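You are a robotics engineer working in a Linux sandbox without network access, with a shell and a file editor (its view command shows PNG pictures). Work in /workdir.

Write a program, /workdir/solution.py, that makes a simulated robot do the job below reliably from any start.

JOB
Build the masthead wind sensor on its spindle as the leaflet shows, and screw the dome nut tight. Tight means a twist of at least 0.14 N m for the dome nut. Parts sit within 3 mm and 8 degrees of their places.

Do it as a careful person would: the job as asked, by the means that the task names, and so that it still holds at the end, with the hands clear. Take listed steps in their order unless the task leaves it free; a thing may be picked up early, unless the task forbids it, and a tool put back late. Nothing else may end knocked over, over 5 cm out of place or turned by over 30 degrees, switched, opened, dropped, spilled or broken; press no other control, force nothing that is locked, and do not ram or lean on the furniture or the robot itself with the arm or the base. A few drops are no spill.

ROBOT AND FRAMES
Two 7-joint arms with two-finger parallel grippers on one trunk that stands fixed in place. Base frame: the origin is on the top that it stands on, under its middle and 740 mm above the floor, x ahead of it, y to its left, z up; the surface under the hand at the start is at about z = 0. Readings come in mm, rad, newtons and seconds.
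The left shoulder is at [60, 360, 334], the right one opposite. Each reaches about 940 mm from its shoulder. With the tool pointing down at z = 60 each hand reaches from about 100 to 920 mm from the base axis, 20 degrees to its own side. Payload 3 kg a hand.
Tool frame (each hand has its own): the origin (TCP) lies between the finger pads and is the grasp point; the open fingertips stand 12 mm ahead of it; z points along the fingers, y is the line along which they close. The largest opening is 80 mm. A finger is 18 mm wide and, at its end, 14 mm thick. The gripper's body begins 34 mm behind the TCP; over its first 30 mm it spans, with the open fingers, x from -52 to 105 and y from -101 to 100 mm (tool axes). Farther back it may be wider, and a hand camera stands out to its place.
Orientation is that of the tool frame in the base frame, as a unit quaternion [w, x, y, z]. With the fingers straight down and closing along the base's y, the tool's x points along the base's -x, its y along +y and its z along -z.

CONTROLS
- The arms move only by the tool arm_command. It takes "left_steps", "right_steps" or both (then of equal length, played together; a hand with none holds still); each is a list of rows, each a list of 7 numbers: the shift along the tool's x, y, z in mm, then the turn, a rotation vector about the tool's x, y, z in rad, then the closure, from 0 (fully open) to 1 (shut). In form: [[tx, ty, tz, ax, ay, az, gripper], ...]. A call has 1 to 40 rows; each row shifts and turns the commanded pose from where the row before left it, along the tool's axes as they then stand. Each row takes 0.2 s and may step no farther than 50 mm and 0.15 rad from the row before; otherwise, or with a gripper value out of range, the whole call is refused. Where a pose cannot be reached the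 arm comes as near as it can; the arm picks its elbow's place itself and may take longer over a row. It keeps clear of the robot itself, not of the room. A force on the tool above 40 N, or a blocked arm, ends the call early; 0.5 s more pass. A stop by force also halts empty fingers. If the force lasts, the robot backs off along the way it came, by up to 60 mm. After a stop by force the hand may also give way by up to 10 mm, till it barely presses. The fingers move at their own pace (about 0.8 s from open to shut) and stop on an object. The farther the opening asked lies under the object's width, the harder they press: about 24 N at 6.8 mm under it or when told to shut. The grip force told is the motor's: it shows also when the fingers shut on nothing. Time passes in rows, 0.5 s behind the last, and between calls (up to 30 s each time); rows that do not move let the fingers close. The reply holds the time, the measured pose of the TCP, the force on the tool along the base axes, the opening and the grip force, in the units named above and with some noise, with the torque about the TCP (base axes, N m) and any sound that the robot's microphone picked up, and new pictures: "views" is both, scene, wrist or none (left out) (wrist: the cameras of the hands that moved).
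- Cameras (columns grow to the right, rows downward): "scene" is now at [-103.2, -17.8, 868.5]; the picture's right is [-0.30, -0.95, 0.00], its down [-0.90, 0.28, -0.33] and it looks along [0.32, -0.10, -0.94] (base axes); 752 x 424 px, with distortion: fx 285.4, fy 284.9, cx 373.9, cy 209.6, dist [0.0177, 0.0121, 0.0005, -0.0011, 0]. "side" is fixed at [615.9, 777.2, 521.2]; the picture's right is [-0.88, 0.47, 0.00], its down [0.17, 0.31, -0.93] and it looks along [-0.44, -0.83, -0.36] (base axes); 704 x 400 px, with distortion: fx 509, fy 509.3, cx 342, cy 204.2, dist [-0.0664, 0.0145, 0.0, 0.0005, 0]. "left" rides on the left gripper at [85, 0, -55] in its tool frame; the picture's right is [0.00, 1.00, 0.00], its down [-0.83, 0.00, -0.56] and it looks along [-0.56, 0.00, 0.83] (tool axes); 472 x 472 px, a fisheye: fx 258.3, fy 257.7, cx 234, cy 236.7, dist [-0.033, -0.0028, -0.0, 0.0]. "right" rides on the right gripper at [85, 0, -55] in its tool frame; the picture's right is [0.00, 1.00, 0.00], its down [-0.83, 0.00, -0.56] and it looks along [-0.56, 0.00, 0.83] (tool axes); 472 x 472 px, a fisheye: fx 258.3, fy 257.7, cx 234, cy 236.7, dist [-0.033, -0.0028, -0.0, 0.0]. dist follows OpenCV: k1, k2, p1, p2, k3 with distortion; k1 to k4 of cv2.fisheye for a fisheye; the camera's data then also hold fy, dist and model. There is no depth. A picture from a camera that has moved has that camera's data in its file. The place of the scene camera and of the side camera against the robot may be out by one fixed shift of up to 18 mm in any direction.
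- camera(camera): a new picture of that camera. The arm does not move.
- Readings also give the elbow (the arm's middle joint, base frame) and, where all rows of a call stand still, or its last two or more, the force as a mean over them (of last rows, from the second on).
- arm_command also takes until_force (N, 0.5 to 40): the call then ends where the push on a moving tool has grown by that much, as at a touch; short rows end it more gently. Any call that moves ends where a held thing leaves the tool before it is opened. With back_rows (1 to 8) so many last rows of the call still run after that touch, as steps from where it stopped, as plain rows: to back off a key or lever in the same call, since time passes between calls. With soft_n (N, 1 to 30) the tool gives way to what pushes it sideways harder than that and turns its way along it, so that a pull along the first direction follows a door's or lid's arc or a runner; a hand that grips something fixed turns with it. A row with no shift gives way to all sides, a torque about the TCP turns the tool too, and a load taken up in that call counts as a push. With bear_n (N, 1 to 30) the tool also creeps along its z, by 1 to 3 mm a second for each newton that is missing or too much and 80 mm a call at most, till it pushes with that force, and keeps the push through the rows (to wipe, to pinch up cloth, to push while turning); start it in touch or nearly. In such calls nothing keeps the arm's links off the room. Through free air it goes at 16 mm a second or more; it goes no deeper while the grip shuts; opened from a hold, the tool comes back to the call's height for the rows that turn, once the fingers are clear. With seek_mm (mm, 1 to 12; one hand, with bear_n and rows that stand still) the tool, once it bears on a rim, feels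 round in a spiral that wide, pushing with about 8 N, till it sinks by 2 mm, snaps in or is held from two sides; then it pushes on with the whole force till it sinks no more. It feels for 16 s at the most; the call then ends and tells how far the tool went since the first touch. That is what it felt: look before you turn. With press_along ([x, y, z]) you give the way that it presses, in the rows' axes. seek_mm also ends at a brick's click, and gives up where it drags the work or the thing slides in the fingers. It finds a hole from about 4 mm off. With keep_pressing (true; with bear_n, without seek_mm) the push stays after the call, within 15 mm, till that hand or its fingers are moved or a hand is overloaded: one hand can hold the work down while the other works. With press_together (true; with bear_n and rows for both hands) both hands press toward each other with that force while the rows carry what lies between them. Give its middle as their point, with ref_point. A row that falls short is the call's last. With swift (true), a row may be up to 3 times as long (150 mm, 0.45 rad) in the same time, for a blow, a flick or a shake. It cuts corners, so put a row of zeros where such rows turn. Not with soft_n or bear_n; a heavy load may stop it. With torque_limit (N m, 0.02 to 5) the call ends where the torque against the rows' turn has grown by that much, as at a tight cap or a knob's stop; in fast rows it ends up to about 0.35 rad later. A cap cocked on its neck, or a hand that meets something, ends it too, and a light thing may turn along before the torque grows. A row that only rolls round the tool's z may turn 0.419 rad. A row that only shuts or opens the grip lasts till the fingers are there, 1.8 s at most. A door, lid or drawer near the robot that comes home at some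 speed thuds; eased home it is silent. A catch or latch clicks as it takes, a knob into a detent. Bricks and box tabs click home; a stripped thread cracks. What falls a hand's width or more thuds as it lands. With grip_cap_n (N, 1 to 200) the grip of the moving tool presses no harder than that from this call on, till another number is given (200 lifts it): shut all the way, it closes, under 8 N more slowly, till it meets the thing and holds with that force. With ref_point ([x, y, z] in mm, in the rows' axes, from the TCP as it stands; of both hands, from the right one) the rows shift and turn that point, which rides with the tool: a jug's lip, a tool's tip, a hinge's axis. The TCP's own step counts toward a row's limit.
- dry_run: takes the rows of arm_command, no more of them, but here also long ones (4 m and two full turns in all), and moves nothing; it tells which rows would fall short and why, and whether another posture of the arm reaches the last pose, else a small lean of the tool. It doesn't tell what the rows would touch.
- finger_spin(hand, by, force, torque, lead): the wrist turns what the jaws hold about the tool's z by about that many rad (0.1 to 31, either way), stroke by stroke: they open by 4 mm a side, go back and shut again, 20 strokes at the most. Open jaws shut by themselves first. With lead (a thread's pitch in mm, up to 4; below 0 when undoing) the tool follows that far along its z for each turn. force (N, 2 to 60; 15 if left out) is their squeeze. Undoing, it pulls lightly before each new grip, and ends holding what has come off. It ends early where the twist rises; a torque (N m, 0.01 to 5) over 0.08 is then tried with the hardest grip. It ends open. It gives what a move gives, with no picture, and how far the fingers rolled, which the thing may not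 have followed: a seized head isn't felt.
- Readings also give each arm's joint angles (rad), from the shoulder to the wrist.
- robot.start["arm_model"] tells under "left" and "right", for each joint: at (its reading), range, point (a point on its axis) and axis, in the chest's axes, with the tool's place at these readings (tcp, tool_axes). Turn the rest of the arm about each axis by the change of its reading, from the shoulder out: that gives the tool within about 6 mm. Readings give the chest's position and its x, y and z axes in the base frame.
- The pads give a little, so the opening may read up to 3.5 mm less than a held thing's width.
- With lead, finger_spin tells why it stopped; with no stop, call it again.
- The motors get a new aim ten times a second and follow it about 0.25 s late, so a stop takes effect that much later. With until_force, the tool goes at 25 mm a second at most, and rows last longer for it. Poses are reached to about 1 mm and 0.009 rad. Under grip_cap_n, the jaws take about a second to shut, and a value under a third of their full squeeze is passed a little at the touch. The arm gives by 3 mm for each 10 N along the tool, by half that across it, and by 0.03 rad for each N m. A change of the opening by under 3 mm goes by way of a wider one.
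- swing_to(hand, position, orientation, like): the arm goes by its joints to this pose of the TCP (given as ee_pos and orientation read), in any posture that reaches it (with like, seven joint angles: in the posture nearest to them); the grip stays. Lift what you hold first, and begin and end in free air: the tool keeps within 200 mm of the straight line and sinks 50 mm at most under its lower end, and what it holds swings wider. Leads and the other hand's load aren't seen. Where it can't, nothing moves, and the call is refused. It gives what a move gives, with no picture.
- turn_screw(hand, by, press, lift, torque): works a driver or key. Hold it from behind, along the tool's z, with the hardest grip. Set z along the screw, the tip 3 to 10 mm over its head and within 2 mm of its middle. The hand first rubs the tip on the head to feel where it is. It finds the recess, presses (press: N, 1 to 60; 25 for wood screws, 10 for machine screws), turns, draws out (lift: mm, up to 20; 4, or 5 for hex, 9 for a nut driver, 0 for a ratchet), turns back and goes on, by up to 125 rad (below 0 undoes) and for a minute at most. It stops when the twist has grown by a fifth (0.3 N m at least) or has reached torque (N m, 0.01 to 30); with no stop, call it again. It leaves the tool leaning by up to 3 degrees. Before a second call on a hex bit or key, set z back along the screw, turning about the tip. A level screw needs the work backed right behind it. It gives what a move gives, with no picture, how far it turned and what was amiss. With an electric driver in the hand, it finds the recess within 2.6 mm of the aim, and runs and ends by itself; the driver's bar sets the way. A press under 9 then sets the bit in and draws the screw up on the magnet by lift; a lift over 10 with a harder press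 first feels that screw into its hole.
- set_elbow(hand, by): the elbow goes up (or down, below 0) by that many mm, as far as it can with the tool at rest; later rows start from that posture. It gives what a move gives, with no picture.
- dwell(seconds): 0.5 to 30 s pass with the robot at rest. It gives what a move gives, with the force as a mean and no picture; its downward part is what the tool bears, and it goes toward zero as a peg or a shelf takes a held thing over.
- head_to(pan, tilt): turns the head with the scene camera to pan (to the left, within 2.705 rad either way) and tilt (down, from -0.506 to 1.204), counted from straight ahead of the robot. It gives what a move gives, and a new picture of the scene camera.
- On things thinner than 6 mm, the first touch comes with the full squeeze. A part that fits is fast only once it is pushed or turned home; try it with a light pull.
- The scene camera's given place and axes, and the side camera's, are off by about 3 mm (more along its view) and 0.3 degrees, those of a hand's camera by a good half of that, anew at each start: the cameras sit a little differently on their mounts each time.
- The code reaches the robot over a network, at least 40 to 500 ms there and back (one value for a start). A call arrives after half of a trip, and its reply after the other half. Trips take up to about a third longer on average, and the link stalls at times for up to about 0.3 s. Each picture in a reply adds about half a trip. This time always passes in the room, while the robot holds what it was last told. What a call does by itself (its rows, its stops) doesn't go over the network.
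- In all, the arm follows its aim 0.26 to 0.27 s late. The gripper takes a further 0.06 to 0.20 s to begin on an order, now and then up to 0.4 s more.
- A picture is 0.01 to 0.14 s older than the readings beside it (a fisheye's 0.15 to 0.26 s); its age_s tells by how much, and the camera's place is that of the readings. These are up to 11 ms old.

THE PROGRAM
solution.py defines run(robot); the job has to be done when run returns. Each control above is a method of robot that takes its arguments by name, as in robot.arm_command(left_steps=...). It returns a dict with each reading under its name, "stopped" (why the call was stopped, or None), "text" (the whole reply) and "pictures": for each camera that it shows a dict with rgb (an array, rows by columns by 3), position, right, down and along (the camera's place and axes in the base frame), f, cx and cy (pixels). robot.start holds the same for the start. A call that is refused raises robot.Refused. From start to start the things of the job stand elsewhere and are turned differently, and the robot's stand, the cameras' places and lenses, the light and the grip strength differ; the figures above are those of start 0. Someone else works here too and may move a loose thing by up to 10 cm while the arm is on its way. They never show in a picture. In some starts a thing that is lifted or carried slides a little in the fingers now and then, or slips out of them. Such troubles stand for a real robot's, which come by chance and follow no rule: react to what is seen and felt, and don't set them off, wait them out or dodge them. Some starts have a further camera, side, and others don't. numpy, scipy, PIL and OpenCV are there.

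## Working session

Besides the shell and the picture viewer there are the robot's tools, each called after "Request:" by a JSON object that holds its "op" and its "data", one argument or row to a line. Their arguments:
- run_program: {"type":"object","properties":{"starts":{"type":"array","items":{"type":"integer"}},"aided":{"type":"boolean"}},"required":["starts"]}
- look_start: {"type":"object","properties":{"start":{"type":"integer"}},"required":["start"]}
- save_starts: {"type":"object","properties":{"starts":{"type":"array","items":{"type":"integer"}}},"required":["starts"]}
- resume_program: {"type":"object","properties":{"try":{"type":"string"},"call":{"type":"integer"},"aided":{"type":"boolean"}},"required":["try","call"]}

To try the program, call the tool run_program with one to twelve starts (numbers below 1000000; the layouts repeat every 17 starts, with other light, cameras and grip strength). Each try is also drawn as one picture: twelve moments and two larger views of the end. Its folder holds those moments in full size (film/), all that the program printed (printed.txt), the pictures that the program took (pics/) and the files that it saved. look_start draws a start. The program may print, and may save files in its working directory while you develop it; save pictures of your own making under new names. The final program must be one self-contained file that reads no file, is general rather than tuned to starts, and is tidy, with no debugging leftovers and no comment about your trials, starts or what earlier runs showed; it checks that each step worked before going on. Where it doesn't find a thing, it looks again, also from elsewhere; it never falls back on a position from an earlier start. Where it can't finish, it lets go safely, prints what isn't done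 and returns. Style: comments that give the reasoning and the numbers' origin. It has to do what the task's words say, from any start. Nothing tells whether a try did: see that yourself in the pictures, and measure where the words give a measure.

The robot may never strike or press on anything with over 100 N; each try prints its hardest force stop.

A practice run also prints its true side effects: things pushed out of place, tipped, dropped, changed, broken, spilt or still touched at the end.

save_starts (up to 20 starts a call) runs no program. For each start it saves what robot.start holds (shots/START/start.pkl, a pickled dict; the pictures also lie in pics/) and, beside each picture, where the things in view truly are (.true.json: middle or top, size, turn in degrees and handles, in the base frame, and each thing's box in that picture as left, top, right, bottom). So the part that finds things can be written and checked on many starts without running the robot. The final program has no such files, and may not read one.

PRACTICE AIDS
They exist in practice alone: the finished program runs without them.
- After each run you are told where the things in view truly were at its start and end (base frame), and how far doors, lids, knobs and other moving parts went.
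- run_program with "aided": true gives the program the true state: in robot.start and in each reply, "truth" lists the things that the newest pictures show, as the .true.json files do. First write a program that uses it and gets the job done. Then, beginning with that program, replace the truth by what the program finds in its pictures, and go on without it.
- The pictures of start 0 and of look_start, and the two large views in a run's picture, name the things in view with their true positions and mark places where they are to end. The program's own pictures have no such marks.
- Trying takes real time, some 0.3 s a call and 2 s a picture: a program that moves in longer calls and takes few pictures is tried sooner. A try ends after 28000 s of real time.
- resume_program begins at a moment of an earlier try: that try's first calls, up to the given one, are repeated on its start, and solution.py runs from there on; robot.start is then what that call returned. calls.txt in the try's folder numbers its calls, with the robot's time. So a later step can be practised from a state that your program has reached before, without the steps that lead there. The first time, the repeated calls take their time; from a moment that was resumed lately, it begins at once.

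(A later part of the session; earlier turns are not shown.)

```bash
cd /workdir && ls -la . src dev && cat src/a_geom.py src/b_shapes.py
```

```text
.:
total 44
drwxr-xr-x  9 agent agent 4096 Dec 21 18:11 .
drwxr-xr-x 22 root  root  4096 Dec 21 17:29 ..
drwxr-xr-x  3 agent agent 4096 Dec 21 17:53 dev
drwxr-xr-x  2 agent agent 4096 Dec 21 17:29 pics
drwxr-xr-x  7 agent agent 4096 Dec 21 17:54 runs
drwxr-xr-x 19 agent agent 4096 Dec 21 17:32 shots
-rw-r--r--  1 agent agent 2219 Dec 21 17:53 solution.py
drwxr-xr-x  2 agent agent 4096 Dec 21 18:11 src
drwxr-xr-x  3 agent agent 4096 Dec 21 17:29 start0
drwxr-xr-x  2 agent agent 4096 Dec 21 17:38 v

dev:
total 72
drwxr-xr-x 3 agent agent  4096 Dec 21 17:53 .
drwxr-xr-x 9 agent agent  4096 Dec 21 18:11 ..
drwxr-xr-x 2 agent agent  4096 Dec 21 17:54 __pycache__
-rw-r--r-- 1 agent agent  1695 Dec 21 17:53 aid.py
-rw-r--r-- 1 agent agent  3477 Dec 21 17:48 bundle.py
-rw-r--r-- 1 agent agent  6915 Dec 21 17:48 core.py
-rw-r--r-- 1 agent agent  2717 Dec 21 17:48 dims.py
-rw-r--r-- 1 agent agent   956 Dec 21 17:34 e1.py
-rw-r--r-- 1 agent agent  1816 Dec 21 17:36 e2.py
-rw-r--r-- 1 agent agent  1374 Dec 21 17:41 e3.py
-rw-r--r-- 1 agent agent  3485 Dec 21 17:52 kin.py
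-rw-r--r-- 1 agent agent  3690 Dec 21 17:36 lib.py
-rw-r--r-- 1 agent agent 13315 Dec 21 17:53 plan.py
-rw-r--r-- 1 agent agent  3032 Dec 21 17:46 vis.py

src:
total 52
drwxr-xr-x 2 agent agent  4096 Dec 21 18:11 .
drwxr-xr-x 9 agent agent  4096 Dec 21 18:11 ..
-rw-r--r-- 1 agent agent  2340 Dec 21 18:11 a_geom.py
-rw-r--r-- 1 agent agent  7332 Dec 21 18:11 b_shapes.py
-rw-r--r-- 1 agent agent  9091 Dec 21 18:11 c_sight.py
-rw-r--r-- 1 agent agent 19041 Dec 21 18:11 d_arm.py
import heapq

import cv2
import numpy as np
from scipy.spatial import cKDTree
from scipy.spatial.transform import Rotation

# ---------------------------------------------------------------------------------------------
# Poses: 4 x 4 matrices, in mm and rad
# ---------------------------------------------------------------------------------------------
rad, deg, norm = np.radians, np.degrees, np.linalg.norm
EX, EY, EZ = np.eye(3)


def unit(v):
    v = np.asarray(v, float)
    return v / (norm(v, axis=-1, keepdims=True) + 1e-12)


def rot(v):
    return cv2.Rodrigues(np.asarray(v, float))[0]


def rotvec(R):
    return Rotation.from_matrix(R).as_rotvec()


def pose(R, p=(0, 0, 0)):
    T = np.eye(4)
    T[:3, :3], T[:3, 3] = R, p
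    return T


def shift(x, y, z):
    return pose(np.eye(3), (x, y, z))


def turn(axis, degrees):
    return pose(rot(np.asarray(axis, float) * rad(degrees)))


def twist(v):
    return pose(rot(v[3:]), v[:3])


def inv(T):
    return pose(T[:3, :3].T, -T[:3, :3].T @ T[:3, 3])


def apply(T, points):
    return np.asarray(points, float) @ T[:3, :3].T + T[:3, 3]


def heading(v):
    return deg(np.arctan2(v[1], v[0]))


def wrap(a, period=360.):
    return (a + period / 2) % period - period / 2


def angle(a, b):
    return deg(np.arccos(np.clip(unit(a) @ unit(b), -1, 1)))


def swivel(a, b):
    """The smallest turn that takes direction a to direction b."""
    return turn(unit(np.cross(a, b) + 1e-9 * EX), angle(a, b))


def about(point, T):
    return shift(*point) @ T @ shift(*-np.asarray(point, float))


def box_cloud(x, y, z, step):
    grid = [np.linspace(a, b, max(2, int(np.ceil((b - a) / step)) + 1)) for a, b in (x, y, z)]
    P = np.stack(np.meshgrid(*grid, indexing='ij'), -1)
    inner = np.zeros(P.shape[:3], bool)
    inner[1:-1, 1:-1, 1:-1] = True
    return P[~inner]


def tube_cloud(a, b, radius, step):
    a, b = np.asarray(a, float), np.asarray(b, float)
    R = swivel(EZ, b - a)[:3, :3]

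    def ring(r):
        t = np.linspace(0, 2 * np.pi, max(4, int(np.ceil(2 * np.pi * r / step))), endpoint=False)
        return r * np.c_[np.cos(t), np.sin(t), 0 * t] @ R.T
    wall = [ring(radius) + c for c in np.linspace(a, b, int(np.ceil(norm(b - a) / step)) + 1)]
    return np.vstack(wall + [ring(r) + c for r in np.arange(radius - step, 0, -step) for c in (a, b)])


# ---------------------------------------------------------------------------------------------
# Shapes: each thing is a few convex solids. Their edges are fitted to the pictures, and points
# on their skins are what the hands keep clear of.
# ---------------------------------------------------------------------------------------------
class Solid:
    """A convex solid lofted through rings of points. One ring alone is an outline on a face."""

    def __init__(self, rings, colour=None, crease=25):
        rings = np.asarray(rings, float)
        count, after = rings.shape[1], np.roll(rings, -1, 1)
        self.colour, self.corners, self.flat = colour, rings.reshape(-1, 3), len(rings) == 1
        mid = self.corners.mean(0)
        cap = unit(np.cross(rings[0] - rings[0].mean(0), after[0] - rings[0].mean(0)).sum(0))
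        if self.flat:
            a, b = rings[0], after[0]
            n1 = n2 = np.tile(cap, (count, 1))
            outward = unit(np.cross(b - a, cap))
        else:
            side = unit(np.cross(after[1:] - rings[:-1], rings[1:] - after[:-1]))
            side *= np.sign(((rings[:-1] - mid) * side).sum(-1))[..., None]
            cap = cap * np.sign((rings[0, 0] - mid) @ cap)
            faces = np.concatenate([np.tile(cap, (1, count, 1)), side, np.tile(-cap, (1, count, 1))])
            a, b, n1, n2 = [np.concatenate(pair).reshape(-1, 3) for pair in (
                (rings, rings[:-1]), (after, rings[1:]), (faces[:-1], side), (faces[1:], np.roll(side, 1, 1)))]
            outward = unit(n1 + n2)
            self.normals = np.vstack([side.reshape(-1, 3), cap, -cap])
            self.offsets = (self.normals * np.vstack([rings[:-1].reshape(-1, 3), rings[0, 0], rings[-1, 0]])).sum(1)
            self.mid, self.reach = mid, norm(self.corners - mid, axis=1).max()
        # A sample every 1.5 mm is one every 3 px in a close picture.
        length = norm(b - a, axis=1)
        n = np.maximum(1, np.round(length / 1.5)).astype(int)
        i = np.repeat(np.arange(len(n)), n)
        along = (np.arange(len(i)) - np.repeat(np.cumsum(n) - n, n) + 0.5) / n[i]
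        sharp = self.flat | ((n1 * n2).sum(1) < np.cos(rad(crease)))
        self.samples = (a[i] + (b - a)[i] * along[:, None], ((b - a) / n[:, None])[i], n1[i], n2[i], outward[i],
                        sharp[i], np.full(len(i), self.flat and colour == 'hole'))

    def hides(self, eye, points):
        hidden = np.zeros(len(points), bool)
        if self.flat:
            return hidden
        near = np.flatnonzero(norm(np.cross(unit(points - eye), self.mid - eye), axis=1) < self.reach)
        a = points[near] @ self.normals.T - self.offsets + 0.05
        b = self.normals @ eye - self.offsets + 0.05
        t = a / (a - b + 1e-12)
        enter = np.where((a > 0) & (b <= 0), t, 0).max(1, initial=0)
        leave = np.where((a <= 0) & (b > 0), t, 1).min(1, initial=1)
        hidden[near] = (enter < leave) & ~((a > 0) & (b > 0)).any(1)
        return hidden


def block(x, y, z, colour):
    return Solid([[(x[0], y[0], h), (x[1], y[0], h), (x[1], y[1], h), (x[0], y[1], h)] for h in z], colour)


def lathe(profile, colour, T=np.eye(4), sides=36, crease=25):
    a = np.arange(sides) * 2 * np.pi / sides
    return Solid(apply(T, [np.c_[r * np.cos(a), r * np.sin(a), np.full(sides, h)] for r, h in profile]), colour, crease)


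class Shape:
    def __init__(self, *solids):
        self.solids = solids
        self.points, self.step, self.n1, self.n2, self.outward, self.sharp, self.hole = [
            np.concatenate(c) for c in zip(*(s.samples for s in solids))]
        self.owner = np.concatenate([np.full(len(s.samples[0]), i) for i, s in enumerate(solids)])
        self.corners = np.vstack([s.corners for s in solids])
        self.mid = (self.corners.min(0) + self.corners.max(0)) / 2
        skin = np.vstack([self.corners, self.points])
        self.cloud = skin[np.unique(np.round(skin / 3), axis=0, return_index=True)[1]]

    def edges_seen(self, eye):
        """The samples on the contour, and on creases whose two faces both show."""
        to_eye = unit(eye - self.points)
        f1, f2 = (self.n1 * to_eye).sum(1), (self.n2 * to_eye).sum(1)
        i = np.flatnonzero(((f1 > 0) != (f2 > 0)) | (self.sharp & (f1 > 0.15) & (f2 > 0.15)))
        for k, solid in enumerate(self.solids):
            i = i[(self.owner[i] == k) | ~solid.hides(eye, self.points[i])]
        return i


# The kit's sizes, measured in close pictures. A round part has its origin in the middle of its
# underside. A pegged part has it at the root of its peg, with x along its bar and z up, so that
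# it is seated when its origin lies in the mouth of a socket.
HUB_RADIUS, HUB_DECK, HUB_HEIGHT, COLLAR_HEIGHT = 21.5, 19.7, 28.8, 16.
SOCKET_RADIUS = 13.7          # from the spindle to the middle of a socket
PEG_LENGTH = 14.
HOUSING_TOP, SPINDLE_TOP = 62., 148.
CUP_MIDDLE = np.array([42.6, 4.1, 4.0])
CUP_RADIUS = 19.1


def hub_shape(sockets, colour):
    mouth = [(SOCKET_RADIUS + x, y, HUB_DECK) for x, y in ((-5.8, -4.9), (5.8, -4.9), (5.8, 4.9), (-5.8, 4.9))]
    return Shape(lathe([(HUB_RADIUS, 0), (HUB_RADIUS, HUB_DECK)], colour),
                 lathe([(7.7, HUB_DECK), (7.7, HUB_HEIGHT)], colour, sides=24),
                 lathe([(4.2, HUB_HEIGHT)], 'hole', sides=16), lathe([(4.6, 0)], 'hole', turn(EX, 180), sides=16),
                 *[Solid([apply(turn(EZ, 360 * k / sockets), mouth)], 'hole') for k in range(sockets)])


def cup_shape():
    T = shift(*CUP_MIDDLE) @ turn(EX, -90)      # the cup opens toward the part's y
    a = rad([84, 70, 56, 42, 28, 14, 0])
    return Shape(block((-4.4, 24.5), (-3.6, 3.6), (0, 7.7), 'black'), block((-4.4, 4.4), (-3.6, 3.6), (-13.2, 0), 'black'),
                 lathe(np.c_[CUP_RADIUS * np.cos(a), -17.7 * np.sin(a)], 'black', T, sides=30), lathe([(17.3, 0)], 'hole', T))


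def nose_shape():
    bullet = [(7.2, 25.9), (7.3, 28.4), (7.2, 40.2), (4.5, 46.9), (1.7, 52.3)]
    return Shape(block((-4.4, 25.9), (-4, 4), (0, 7.2), 'grey'), block((-4.4, 4.4), (-4, 4), (-14.4, 0), 'grey'),
                 lathe(bullet, 'yellow', shift(0, 0, 3.5) @ turn(EY, 90), sides=20, crease=50))


def fin_shape():
    blade = [(70.5, -2.7), (112.2, -18.6), (120.9, -18.6), (120.9, 37), (108.5, 37), (70.5, 9)]
    return Shape(block((-4.4, 76.3), (-4, 4), (0, 7), 'orange'), block((-4.4, 4.4), (-4, 4), (-14.4, 0), 'orange'),
                 Solid([[(x, y, z) for x, z in blade] for y in (-1.2, 1.2)], 'orange'))


SHAPES = {
    'vane hub': hub_shape(2, 'grey'), 'cup hub': hub_shape(3, 'black'),
    'nose weight': nose_shape(), 'tail fin': fin_shape(), 'cup arm': cup_shape(),
    'spacer collar': Shape(lathe([(18.9, 0), (18.9, COLLAR_HEIGHT)], 'blue'), lathe([(4.2, COLLAR_HEIGHT)], 'hole', sides=16),
                           lathe([(4.2, 0)], 'hole', turn(EX, 180), sides=16)),
    'dome nut': Shape(lathe([(18.2, 0), (18.2, 12.5), (15.1, 17.9)], 'white'), lathe([(4.2, 0)], 'hole', turn(EX, 180), sides=16)),
}
BASE = Shape(Solid([[(x, y, 4.7) for x, y in ((-42, -50), (42, -50), (42, 50), (-42, 50))]]),
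             lathe([(18.2, 36.5), (19.2, 37.5), (19.2, HOUSING_TOP - 1.8), (17.7, HOUSING_TOP - 0.3)], 'white', crease=60),
             lathe([(3.95, HOUSING_TOP), (3.95, SPINDLE_TOP - 1.5), (3.1, SPINDLE_TOP - 0.2)], 'grey', sides=20, crease=80))
```

```bash
cd /workdir && cat src/c_sight.py src/d_arm.py
```

```text
# ---------------------------------------------------------------------------------------------
# The gripper's own shape (tool frame), measured with the other hand's camera
# ---------------------------------------------------------------------------------------------
DOWN = np.diag([-1., 1., -1., 1.])
CAMERA = pose(np.array([[0, 1, 0], [-0.8268, 0, -0.5624], [-0.5624, 0, 0.8268]]).T, (85, 0, -55))


def hand_boxes(opening):
    """Middles and half sizes of the boxes that make up a gripper."""
    w = opening / 2
    boxes = [((-19, 19), (-103, 103), (-107, -34)),                                # body
             ((-44, 44), (-44, 44), (-160, -92)), ((-20, 20), (-103, 103), (-150, -107)),   # flange, handle
             ((-53, -19), (-16, 16), (-83, -42)),                                  # the box on its back
             ((19, 50), (-5, 5), (-97, -79)), ((50, 80), (-5, 5), (-86, -68)),     # the camera's strut
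             ((73, 110), (-14, 14), (-88, -49))]                                   # the camera
    for s in (1, -1):                                                              # a finger, from its pad up
        boxes += [((-9, 9), (s * w, s * (w + 14)), (-9, 12)), ((-10, 10), (s * (w + 8), s * (w + 21)), (-16, -4)),
                  ((-10.5, 10.5), (s * (w + 12), s * (w + 27)), (-34, -14))]
    boxes = np.array(boxes, float)
    return boxes.mean(2), np.abs(boxes[..., 1] - boxes[..., 0]) / 2


def hand_hides(T, opening, eye, points, grow=0.):
    mid, half = hand_boxes(opening)
    a, b = apply(inv(T), eye), apply(inv(T), points)
    keep = (np.abs(a - mid) > half + 6).any(1)          # a camera isn't hidden by its own housing
    d = (b - a)[:, None] + 1e-9
    t1, t2 = (mid[keep] - half[keep] - grow - a) / d, (mid[keep] + half[keep] + grow - a) / d
    enter, leave = np.minimum(t1, t2).max(2), np.maximum(t1, t2).min(2)
    return ((enter < leave) & (leave > 0) & (enter < 1)).any(1)


def eye_pose(point, azimuth, elevation, distance, roll=0.):
    """The tool pose from which the hand's camera looks at the point along that way (degrees)."""
    a, e = rad(azimuth), rad(elevation)
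    look, right = np.array([np.cos(a) * np.cos(e), np.sin(a) * np.cos(e), -np.sin(e)]), np.array([-np.sin(a), np.cos(a), 0])
    return pose(np.stack([right, np.cross(look, right), look], 1), point - distance * look) @ turn(EZ, roll) @ inv(CAMERA)


# ---------------------------------------------------------------------------------------------
# Fitting shapes to the edges in the hand cameras' pictures
# ---------------------------------------------------------------------------------------------
class View:
    def __init__(self, picture, grippers, correct=lambda T: T):
        self.rgb, self.grippers = np.ascontiguousarray(picture['rgb']), grippers
        u, _, vt = np.linalg.svd(np.stack([picture['right'], picture['down'], picture['along']], 1))
        self.told = pose(u @ vt, picture['position'])
        self.T = correct(self.told)
        self.focal, self.centre = np.array([picture['f'], picture['fy']]), np.array([picture['cx'], picture['cy']])
        self.dist = np.asarray(picture['dist'], float)
        # Grey parts are as bright as the bench, so colour differences count as edges too.
        r, g, b = np.moveaxis(self.rgb.astype(np.float32) / 255, 2, 0)
        self.tones = np.dstack([(r + g + b) / 3, 1.5 * (g - (r + b) / 2), r - b])

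    def lens(self, P):
        r = np.hypot(P[..., 0], P[..., 1]) + 1e-9
        theta = np.arctan2(r, P[..., 2])
        gain = theta * np.polyval([*self.dist[3::-1], 1], theta ** 2) / r
        return P[..., :2] * gain[..., None] * self.focal + self.centre

    def project(self, points):
        return self.lens(apply(inv(self.T), points))

    def shows(self, points, blockers=()):
        """Which points are inside the fisheye's circle and not behind a gripper or a known thing."""
        uv, eye = self.project(points), self.T[:3, 3]
        ok = (norm(uv - self.centre, axis=1) < 0.56 * len(self.rgb)) & (uv > 5).all(1) & (uv < len(self.rgb) - 6).all(1)
        for T, opening in self.grippers:
            ok[ok] = ~hand_hides(T, opening, eye, points[ok], 0.7)
        for shape, T in blockers:
            for solid in shape.solids:
                ok[ok] = ~solid.hides(apply(inv(T), eye), apply(inv(T), points[ok]))
        return ok


def read(image, uv):
    uv = uv.astype(np.float32)
    return cv2.remap(image, uv[..., 0], uv[..., 1], cv2.INTER_CUBIC, borderMode=cv2.BORDER_REPLICATE)


class Edges:
    """For each edge sample of a shape, the edges of a picture within `reach` px across it."""

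    def __init__(self, view, shape, T, reach, blockers):
        i = shape.edges_seen(apply(inv(T), view.T[:3, 3]))
        i = i[view.shows(apply(T, shape.points[i]), blockers)]
        self.count = len(i)
        if not self.count:
            return
        C = inv(view.T) @ T
        self.P = apply(C, shape.points[i])
        uv = view.lens(self.P)
        slope = np.stack([view.lens(self.P + 0.01 * e) - uv for e in np.eye(3)], 2) / 0.01
        step, outward = [np.einsum('nij,nj->ni', slope, v[i] @ C[:3, :3].T) for v in (shape.step, shape.outward)]
        along = unit(step)
        across = along[:, ::-1] * [-1, 1]
        across *= np.where((outward * across).sum(1) < 0, -1, 1)[:, None]
        self.pull = np.einsum('ni,nij->nj', across, slope)      # px across the edge for each mm
        self.span, self.owner = np.minimum(norm(step, axis=1), 4), shape.owner[i]
        offsets = np.arange(-reach - 1.5, reach + 1.6, 0.5)
        line = uv[:, None] + offsets[:, None] * across[:, None]
        profile = sum(read(view.tones, line + a * along[:, None]) for a in (-1.2, 0, 1.2)) / 3
        rise = profile[:, 3:] - profile[:, :-3]
        size = norm(rise, axis=2)
        a, b, c = size[:, :-2], size[:, 1:-1], size[:, 2:]
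        self.at = offsets[1:-4] + 0.75 + 0.25 * np.clip((a - c) / np.minimum(a - 2 * b + c, -1e-9), -1, 1)
        # A step counts against the brightness around it, so that black parts and shade aren't lost.
        contrast = b / (0.12 + (profile[:, 4:-1, 0] + profile[:, 1:-4, 0]) / 2)
        peak = (b >= a) & (b > c) & (~shape.hole[i, None] | (rise[:, 1:-1, 0] > 0))
        self.sure = peak * contrast ** 2 / (contrast ** 2 + 0.07 ** 2)
        self.worth = self.sure * (0.35 + 0.65 * np.minimum(contrast / 0.35, 1))

    def choose(self, moved, spread):
        """Each sample's distance to its likeliest edge, and that edge's weight."""
        miss = self.at - moved[:, None]
        like = self.worth / (1 + (miss / spread) ** 2) ** 2
        best = np.arange(self.count), like.argmax(1)
        return miss[best], like[best] * self.span / 2

    def support(self, moved):
        return (self.sure * np.exp(-0.5 * ((self.at - moved[:, None]) / 0.9) ** 2)).max(1)


COARSE = ((10, 4.), (7, 2.5), (4, 1.5), (2, 0.8))       # (search reach, tolerance) in px, round by round
FINE = ((4, 1.5), (2, 0.8), (2, 0.6))


def fit(shape, T, views, sigma, rounds=COARSE, blockers=(), camera=None):
    """Refine the pose T, which is believed to within sigma (3 mm figures, 3 degree figures, base
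    axes). Returns the pose and the share of the shape's edges that the pictures bear out. With
    `camera` (a 6-vector, changed in place) the camera's seat on its hand is fitted as well."""
    # The seat is off by about 2 mm (more along the view) and 0.2 degrees.
    weight = 1 / np.r_[sigma[:3], rad(sigma[3:]), [2, 2, 3, *rad([0.2] * 3)] if camera is not None else [1e-6] * 6] ** 2
    first, mid, score = T, apply(T, shape.mid), 0.
    for reach, spread in rounds:
        centre, found = apply(T, shape.mid), []
        for view in views:
            if camera is not None:
                view.T = view.told @ twist(camera)
            e = Edges(view, shape, T, reach, blockers)
            if e.count:
                pull = e.pull @ view.T[:3, :3].T
                found.append((e, np.c_[pull, np.cross(apply(view.T, e.P) - centre, pull), -e.pull, -np.cross(e.P, e.pull)]))
        if sum(e.count for e, _ in found) < 15:
            return T, 0.
        drift = np.r_[centre - mid, rotvec(T[:3, :3] @ first[:3, :3].T), np.zeros(6) if camera is None else camera]
        x = np.zeros(12)
        for _ in range(6):
            H, g = np.diag(weight), -weight * (drift + x)
            for e, J in found:
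                miss, w = e.choose(J @ x, spread)
                H, g = H + J.T @ (J * w[:, None]), g + J.T @ (w * miss)
            x = x + np.linalg.solve(H, g)
        T = shift(*x[:3]) @ about(centre, pose(rot(x[3:6]))) @ T
        if camera is not None:
            camera += x[6:]
        score = sum(e.support(J @ x) @ e.span for e, J in found) / sum(e.span.sum() for e, _ in found)
    return T, score


def best_fit(shape, guesses, views, sigma, blockers=(), rounds=COARSE):
    T, _ = max((fit(shape, G, views, sigma, rounds, blockers) for G in guesses), key=lambda r: r[1])
    return fit(shape, T, views, sigma, FINE, blockers)


# ---------------------------------------------------------------------------------------------
# The arms: kinematics, what they must keep clear of, and ways from pose to pose
# ---------------------------------------------------------------------------------------------
# Balls round a gripper (tool frame x, y, z, radius), for its distance from the other arm.
HAND_BALLS = np.array([(0, y, -72, 46) for y in (-75, -25, 25, 75)] + [(0, y, -12, 30) for y in (-45, 0, 45)]
                      + [(90, 0, -68, 26), (45, 0, -85, 20), (-36, 0, -62, 30), (0, 70, -125, 30), (0, -70, -125, 30)], float)
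# Elbow-up postures to start the search from; the left arm is the right one's mirror image.
SEEDS = np.array([[*upper, roll, 1.2, spin] for roll, spin in ((0, -0.8), (1.3, -2.3), (-1.3, 0.8)) for upper in (
    (0.5, 0.2, 0.2, 2.3), (1.3, 0.6, -0.8, 2.3), (-0.3, 0.6, 1.0, 2.3), (-0.6, -0.8, 1.5, 2.5), (1.8, -0.8, -1.5, 2.5))])


class Arm:
    def __init__(self, name, model, chest):
        self.name, self.side = name, 1 if name == 'left' else -1
        self.at, (self.lo, self.hi) = np.array(model['at']), np.array(model['range']).T
        self.point, self.axis = apply(chest, model['point']), unit(np.array(model['axis']) @ chest[:3, :3].T)
        self.tool = chest @ pose(np.array(model['tool_axes']).T, model['tcp'])
        self.skew = np.cross(np.eye(3), self.axis[:, None])
        # Balls round the links (joint, middle, radius). The forearm's last stretch is cranked inward.
        P, A, tcp, z = self.point, self.axis, self.tool[:3, 3], self.tool[:3, 2]
        up, fore, crank = unit(P[2] - P[1]), A[4] * np.sign(A[4] @ (P[4] - P[3])), -self.side * A[5]
        balls = [(0, P[1] + 60 * A[1], 72), (0, P[1] - 60 * A[1], 72), (1, P[1] + 110 * up, 66), (1, P[1] + 200 * up, 66),
                 (2, P[1] + 265 * up, 66), (2, P[3] + 55 * A[3], 62), (2, P[3] - 55 * A[3], 62), (3, P[4] - 325 * fore, 66),
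                 (4, P[4] - 260 * fore, 62), (4, P[4] - 200 * fore + 15 * crank, 62), (4, P[4] - 140 * fore + 65 * crank, 48),
                 (4, P[4] - 70 * fore + 85 * crank, 45), (4, P[4] + 75 * crank, 60), (5, P[4], 60),
                 (5, tcp - 207 * z, 52), (5, tcp - 250 * z, 54), (6, tcp - 160 * z, 48)]
        self.link_balls = len(balls)
        balls += [(6, apply(self.tool, b[:3]), b[3]) for b in HAND_BALLS]
        self.ball_joint, self.ball_middle, self.radius = [np.array(c) for c in zip(*balls)]
        self.closure = 0.
        self.bias, self.seat = np.zeros(3), np.zeros(6)     # errors of the readings and of the camera's seat
        self.load = None                                    # points of what it holds, in the tool frame

    def frames(self, q):
        d = (np.atleast_2d(q) - self.at)[..., None, None]
        R = np.eye(3) + np.sin(d) * self.skew + (1 - np.cos(d)) * (self.skew @ self.skew)
        F = np.zeros(R.shape[:2] + (4, 4))
        F[..., :3, :3], F[..., :3, 3], F[..., 3, 3] = R, self.point - (R @ self.point[..., None])[..., 0], 1
        for j in range(1, 7):
            F[:, j] = F[:, j - 1] @ F[:, j]
        return F

    def fk(self, q):
        return self.frames(q)[:, 6] @ self.tool

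    def balls(self, q):
        F = self.frames(q)[:, self.ball_joint]
        return (F[..., :3, :3] @ self.ball_middle[..., None])[..., 0] + F[..., :3, 3]

    def slack(self, q):
        return np.minimum(q - self.lo, self.hi - q).min(-1)

    def ik(self, T, q, rounds, shun_limits=0.):
        """Damped least squares, many poses at once. Without shun_limits it moves the joints least,
        as the robot does in rows. 300 mm weigh as much as 1 rad."""
        q, T = np.array(np.atleast_2d(q), float), T.reshape(-1, 4, 4)
        for it in range(rounds + 1):
            F = self.frames(q)
            now = F[:, 6] @ self.tool
            e = np.c_[(T[:, :3, 3] - now[:, :3, 3]) / 300, rotvec(T[:, :3, :3] @ now[:, :3, :3].transpose(0, 2, 1))]
            miss = norm(e, axis=1)
            if it == rounds or (miss.max() < 1e-4 and not shun_limits):
                return q, miss
            axis = (F[..., :3, :3] @ self.axis[..., None])[..., 0]
            point = (F[..., :3, :3] @ self.point[..., None])[..., 0] + F[..., :3, 3]
            J = np.concatenate([np.cross(axis, now[:, None, :3, 3] - point) / 300, axis], 2)
            e *= np.minimum(1, 0.5 / (miss + 1e-9))[:, None]
            push = shun_limits * (it < rounds - 4) * (np.exp((self.lo - q) / 0.25) - np.exp((q - self.hi) / 0.25))
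            free = np.ones_like(q)
            for _ in range(2):          # a second time without the joints that press on their stops
                Jf = J * free[..., None]
                Jt = Jf.transpose(0, 2, 1)
                dq = free * push + (Jf @ np.linalg.solve(Jt @ Jf + 1e-3 * np.eye(6), e[..., None] - Jt @ push[..., None]))[..., 0]
                free = free * ~(((q >= self.hi) & (dq > 0)) | ((q <= self.lo) & (dq < 0)))
                if free.all():
                    break
            q = np.clip(q + dq * np.minimum(1, 0.5 / (np.abs(dq).max(1) + 1e-9))[:, None], self.lo, self.hi)

    def follow(self, q, poses):
        """The postures that straight rows through these poses lead to; None if they can't be followed."""
        out, T = [q], self.fk(q)[0]
        for goal in poses:
            w, d = rotvec(T[:3, :3].T @ goal[:3, :3]), goal[:3, 3] - T[:3, 3]
            n = int(max(norm(d) / 12, norm(w) / 0.07)) + 1
            for a in np.arange(1, n + 1) / n:
                (q,), miss = self.ik(pose(T[:3, :3] @ rot(w * a), T[:3, 3] + a * d), out[-1], 4)
                if miss[0] > 3e-3 or self.slack(q) < 0.04 or np.abs(q - out[-1]).max() > 0.35:
                    return None
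                out.append(q)
            T = goal
        return np.array(out)


class Room:
    """Named clouds of points, each with the margin that is to be kept from it."""

    def __init__(self):
        self.things, self.merged = {}, {}
        # The robot's own fixed parts: the camera stand between the arms, its head, the arms' feet.
        self.put('stand', np.vstack([tube_cloud((0, 0, 0), (0, 0, 50), 54, 10), tube_cloud((0, 0, 50), (0, 0, 95), 40, 12),
                                     box_cloud((-118, 72), (-29, 29), (92, 120), 10), tube_cloud((-10, 0, 118), (-140, 0, 800), 20, 20)]), 8)
        self.put('head', tube_cloud((-90, 0, 780), (-90, 0, 1000), 130, 40), 20)
        for name, y in (('left foot', 360), ('right foot', -360)):
            self.put(name, np.vstack([tube_cloud((60, y, 0), (60, y, 140), 76, 14), tube_cloud((60, y, 140), (60, y, 230), 58, 16),
                                      box_cloud((-95, 60), (y - 96, y + 96), (0, 60), 20)]), 6)

    def put(self, name, points, margin):
        self.things[name], self.merged = (np.asarray(points, float), margin), {}

    def forget(self, name):
        self.things.pop(name, None)
        self.merged = {}

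    def cloud(self, skip=()):
        if skip not in self.merged:
            use = [thing for name, thing in self.things.items() if name not in skip]
            points = np.vstack([p for p, _ in use])
            self.merged[skip] = points, np.concatenate([np.full(len(p), float(m)) for p, m in use]), cKDTree(points)
        return self.merged[skip]

    def hand_gap(self, T, opening, skip=(), far=20.):
        """How far a gripper at each of these poses is from breaking a margin (mm, at most `far`)."""
        (points, margins, _), (mid, half), T = self.cloud(skip), hand_boxes(opening), T.reshape(-1, 4, 4)
        corners = (mid[:, None] + half[:, None] * CORNERS).reshape(-1, 3)
        height = T[:, 2, :3] @ corners.T + T[:, 2, 3:]
        # The fingertips are meant to come close to the bench; the rest keeps 3 mm off.
        gap = np.where(corners[:, 2] > -10, 8 * height - 4, height - 3).min(1, initial=far)
        centre = T[:, :3, 3] - 70 * T[:, :3, 2]
        for first in range(0, len(T), 100):
            c = centre[first:first + 100]
            i, j = np.nonzero((c * c).sum(1)[:, None] + (points * points).sum(1) - 2 * c @ points.T < (135 + far) ** 2)
            i += first
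            local = np.einsum('nk,nkj->nj', points[j] - T[i, :3, 3], T[i, :3, :3]).astype(np.float32)
            least = np.full(len(i), 1e3, np.float32)
            for m, h in zip(mid.astype(np.float32), half.astype(np.float32)):
                x, y, z = (np.abs(local - m) - h).T
                outside = np.sqrt(np.maximum(x, 0) ** 2 + np.maximum(y, 0) ** 2 + np.maximum(z, 0) ** 2)
                least = np.minimum(least, outside + np.minimum(np.maximum(np.maximum(x, y), z), 0))
            np.minimum.at(gap, i, least - margins[j])
        return gap

    def ball_gap(self, middles, radius, skip=()):
        _, margins, tree = self.cloud(skip)
        d, j = tree.query(middles.reshape(-1, 3), distance_upper_bound=130)
        d = (d - np.append(margins, 0)[j]).reshape(middles.shape[:-1])
        return (np.minimum(d, middles[..., 2]) - radius).min(-1)


class Setback(Exception):
    """A step didn't go as planned; the caller looks again and tries anew."""


class Mover:
    def __init__(self, robot):
        self.robot, self.room, self.random = robot, Room(), np.random.default_rng(0)
        chest = pose(np.array(robot.start['chest axes']).T, robot.start['chest position'])
        self.arms = self.left, self.right = [Arm(n, robot.start['arm_model'][n], chest) for n in ('left', 'right')]
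        self.left.other, self.right.other = self.right, self.left
        self.note(robot.start, *self.arms)

    def note(self, reply, *unsure):
        """Take in a reply's readings. Rows go on from the commanded pose (`aim`), not from the
        measured one (`T`); where the robot chose its own end, the measured pose stands in for it."""
        for arm in self.arms:
            if arm.name + '_ee_pos' in reply:
                w, x, y, z = reply[arm.name + '_orientation']
                arm.T = pose(Rotation.from_quat([x, y, z, w]).as_matrix(), reply[arm.name + '_ee_pos'] + arm.bias)
                arm.q, arm.opening = np.array(reply[arm.name + '_joint angles']), reply[arm.name + '_opening']
                arm.force = np.array(reply[arm.name + '_force'])
                if arm in unsure:
                    arm.aim = arm.T
        return reply

    def picture(self, arm):
        picture = self.robot.camera(camera=arm.name)['pictures'][arm.name]
        return View(picture, [(a.T, a.opening) for a in self.arms], lambda T: shift(*arm.bias) @ T @ twist(arm.seat))

    # -- clearance ----------------------------------------------------------------------------
    def arm_gap(self, arm, q, other=True):
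        """The least distance of the links from the room, the arm's own shoulder and the other arm."""
        C, r, n = arm.balls(q), arm.radius, arm.link_balls
        gaps = [self.room.ball_gap(C[:, 2:8], r[2:8] + 6, (arm.name + ' foot',)), self.room.ball_gap(C[:, 8:n], r[8:n] + 3),
                (norm(C[:, 12:, None] - C[:, None, :4], axis=-1) - r[12:, None] - r[:4]).min((1, 2)) - 5,
                # Nothing is known of the room beyond the bench, so the arm stays over it.
                (np.minimum(np.minimum(C[..., 0] + 330, 800 - C[..., 0]), 860 - np.abs(C[..., 1])) - r).min(1)]
        if other:
            gaps.append((norm(C[:, :, None] - arm.other.balls(arm.other.q)[:, None], axis=-1) - r[:, None] - r).min((1, 2)) - 15)
        return np.min(gaps, 0)

    def gap(self, arm, q):
        T = arm.fk(q)
        gap = np.minimum(self.arm_gap(arm, q), self.room.hand_gap(T, arm.opening, far=12.))
        if arm.load is not None:
            load = arm.load @ T[:, :3, :3].transpose(0, 2, 1) + T[:, None, :3, 3]
            near_other = norm(load[:, :, None] - arm.other.balls(arm.other.q)[:, None], axis=-1) - arm.radius
            gap = np.min([gap, self.room.ball_gap(load, 3.), near_other.min((1, 2))], 0)
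        return gap

    def postures(self, arm, T, other=True):
        """For each pose the best posture and its cost (infinite where there is none): near the
        present one, off the joints' stops, well clear of things, and with the elbow high."""
        T, seeds = T.reshape(-1, 4, 4), np.vstack([arm.q, SEEDS])
        q, miss = arm.ik(np.repeat(T, len(seeds), 0), np.tile(seeds, (len(T), 1)), 28, 0.4)
        slack, cost = arm.slack(q), np.full(len(q), np.inf)
        ok = np.flatnonzero((miss < 2e-3) & (slack > 0.12) & (q[:, 3] > 0.75))      # not stretched straight
        if len(ok):
            gap, elbow = self.arm_gap(arm, q[ok], other), arm.balls(q[ok])[:, 5:7, 2].mean(1)
            cost[ok] = np.where(gap > 3, 0.25 * np.abs(q[ok] - arm.q).max(1) + 4 * np.maximum(0, 0.4 - slack[ok])
                                + np.maximum(0, 30 - gap) / 30 + np.maximum(0, 560 - elbow) / 250, np.inf)
        best = cost.reshape(len(T), -1).argmin(1) + len(seeds) * np.arange(len(T))
        return q[best], cost[best]

    # -- ways through free air ----------------------------------------------------------------
    def clear_along(self, arm, q, ends):
        """A way keeps 10 mm beyond all margins, save near an end that is tighter than that itself."""
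        for part in (q[2::5], q):       # a quick look first
            if len(part):
                p = arm.fk(part)[:, :3, 3]
                need = np.min([np.minimum(10, gap - 1 + 0.1 * norm(p - end, axis=1)) for end, gap in ends], 0)
                if (self.gap(arm, part) < need).any():
                    return False
        return True

    def route(self, arm, goal):
        """The shortest chain of straight joint moves to the goal, checked lazily. Ways over the two
        ends are tried first, then ever more random postures near those already known."""
        ends = [(arm.fk(q)[0, :3, 3], self.gap(arm, q)[0]) for q in (arm.q, goal)]
        nodes, known = [arm.q, goal], {}
        for attempt in range(5):
            if attempt == 1:
                for q in (arm.q, goal):
                    T = arm.fk(q)[0]
                    away = np.array([G for d in (60, 140, 240, 340) for G in (shift(0, 0, d) @ T, T @ shift(0, 0, -d))])
                    found, miss = arm.ik(away, np.tile(q, (len(away), 1)), 15)
                    nodes += list(found[miss < 1e-2])
            elif attempt > 1:
                a, b = np.array(nodes)[self.random.integers(len(nodes), size=(2, 60 * attempt))]
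                q = a + (b - a) * self.random.random((len(a), 1)) + self.random.normal(0, 0.12 * attempt, a.shape)
                q = np.clip(q, arm.lo + 0.15, arm.hi - 0.15)
                nodes += list(q[(self.gap(arm, q) > 10) & (arm.fk(q)[:, 2, 2] < 0.3)][:12 * attempt])
            Q = np.array(nodes)
            P = arm.fk(Q)[:, :3, 3]
            cost = norm(Q[:, None] - Q, axis=2) + norm(P[:, None] - P, axis=2) / 150 + 0.3
            for _ in range(40 * attempt + 1):
                heap, done = [(0., [0])], set()
                while heap and heap[0][1][-1] != 1:
                    c, path = heapq.heappop(heap)
                    if path[-1] not in done:
                        done.add(path[-1])
                        for j in set(range(len(Q))) - done:
                            if known.get(frozenset((path[-1], j)), True):
                                heapq.heappush(heap, (c + cost[path[-1], j], path + [j]))
                if not heap:
                    break
                path = heap[0][1]
                for i, j in zip(path, path[1:]):
                    if frozenset((i, j)) not in known:
                        steps = np.linspace(Q[i], Q[j], int(np.abs(Q[j] - Q[i]).max() / 0.035) + 2)
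                        known[frozenset((i, j))] = self.clear_along(arm, steps, ends)
                    if not known[frozenset((i, j))]:
                        break
                else:
                    return Q[path]
        return None

    def swing(self, arm, q, T):
        x, y, z, w = Rotation.from_matrix(T[:3, :3]).as_quat()
        try:
            reply = self.robot.swing_to(hand=arm.name, position=(T[:3, 3] - arm.bias).tolist(), orientation=[w, x, y, z], like=q.tolist())
        except self.robot.Refused as why:
            raise Setback(f'a swing was refused: {why}')
        arm.aim = T
        self.note(reply, *(self.arms if reply['stopped'] else ()))
        if reply['stopped']:
            raise Setback(reply['stopped'])

    def travel(self, arm, q, T):
        """Go to pose T in posture q; False if no way is found. Swings are kept short (1.2 rad), so
        that the robot's own way is the one that was checked."""
        path = self.route(arm, q)
        if path is None:
            return False
        stops = [s for a, b in zip(path, path[1:]) for s in np.linspace(a, b, int(np.abs(b - a).max() / 1.2) + 2)[1:]]
        for s in stops[:-1]:
            self.swing(arm, s, arm.fk(s)[0])
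        self.swing(arm, q, T)
        return True

    def go_to_best(self, arm, poses, costs, then=lambda k, q: True):
        """Travel to the best of these poses that can be reached, and return its index (or None)."""
        order = np.argsort(costs, kind='stable')
        for first in range(0, min(len(order), 96), 12):
            batch = order[first:first + 12]
            q, cost = self.postures(arm, poses[batch])
            for i in np.argsort(cost + costs[batch])[:4]:
                if np.isfinite(cost[i]) and then(batch[i], q[i]) and self.travel(arm, q[i], poses[batch[i]]):
                    return batch[i]
        return None

    def park(self, arm):
        """Out over its own end of the bench, above the leaflet's height."""
        poses = np.array([shift(330, arm.side * y, 400) @ turn(EZ, arm.side * a) @ DOWN for y in (600, 540) for a in (35, -25, 95)])
        if arm.side * arm.T[1, 3] < 530 or arm.T[2, 3] < 380:
            if self.go_to_best(arm, poses, np.arange(len(poses)) * 0.1) is None:
                raise Setback(f'no way to park the {arm.name} arm')

    # -- rows ---------------------------------------------------------------------------------
    def command(self, arm, rows, **options):
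        for first in range(0, len(rows), 40):
            reply = self.robot.arm_command(**{arm.name + '_steps': rows[first:first + 40]}, views='none', **options)
            self.note(reply, *([arm] if reply['stopped'] or 'bear_n' in options or 'soft_n' in options else []))
            if reply['stopped']:
                break
        return reply

    def move(self, arm, *poses, step=30., **options):
        rows, T = [], arm.aim
        for goal in poses:
            w, d = rotvec(T[:3, :3].T @ goal[:3, :3]), goal[:3, 3] - T[:3, 3]
            n = int(max(norm(d) / step, norm(w) / 0.14)) + 1
            rows += [[*((T[:3, :3] @ rot(w * i / n)).T @ d / n).tolist(), *(w / n).tolist(), arm.closure] for i in range(n)]
            T = goal
        arm.aim = T
        return self.command(arm, rows, **options)

    def grip(self, arm, opening):
        arm.closure = float(np.clip(1 - opening / 80, 0, 1))
        self.command(arm, [[0.] * 6 + [arm.closure]])
```

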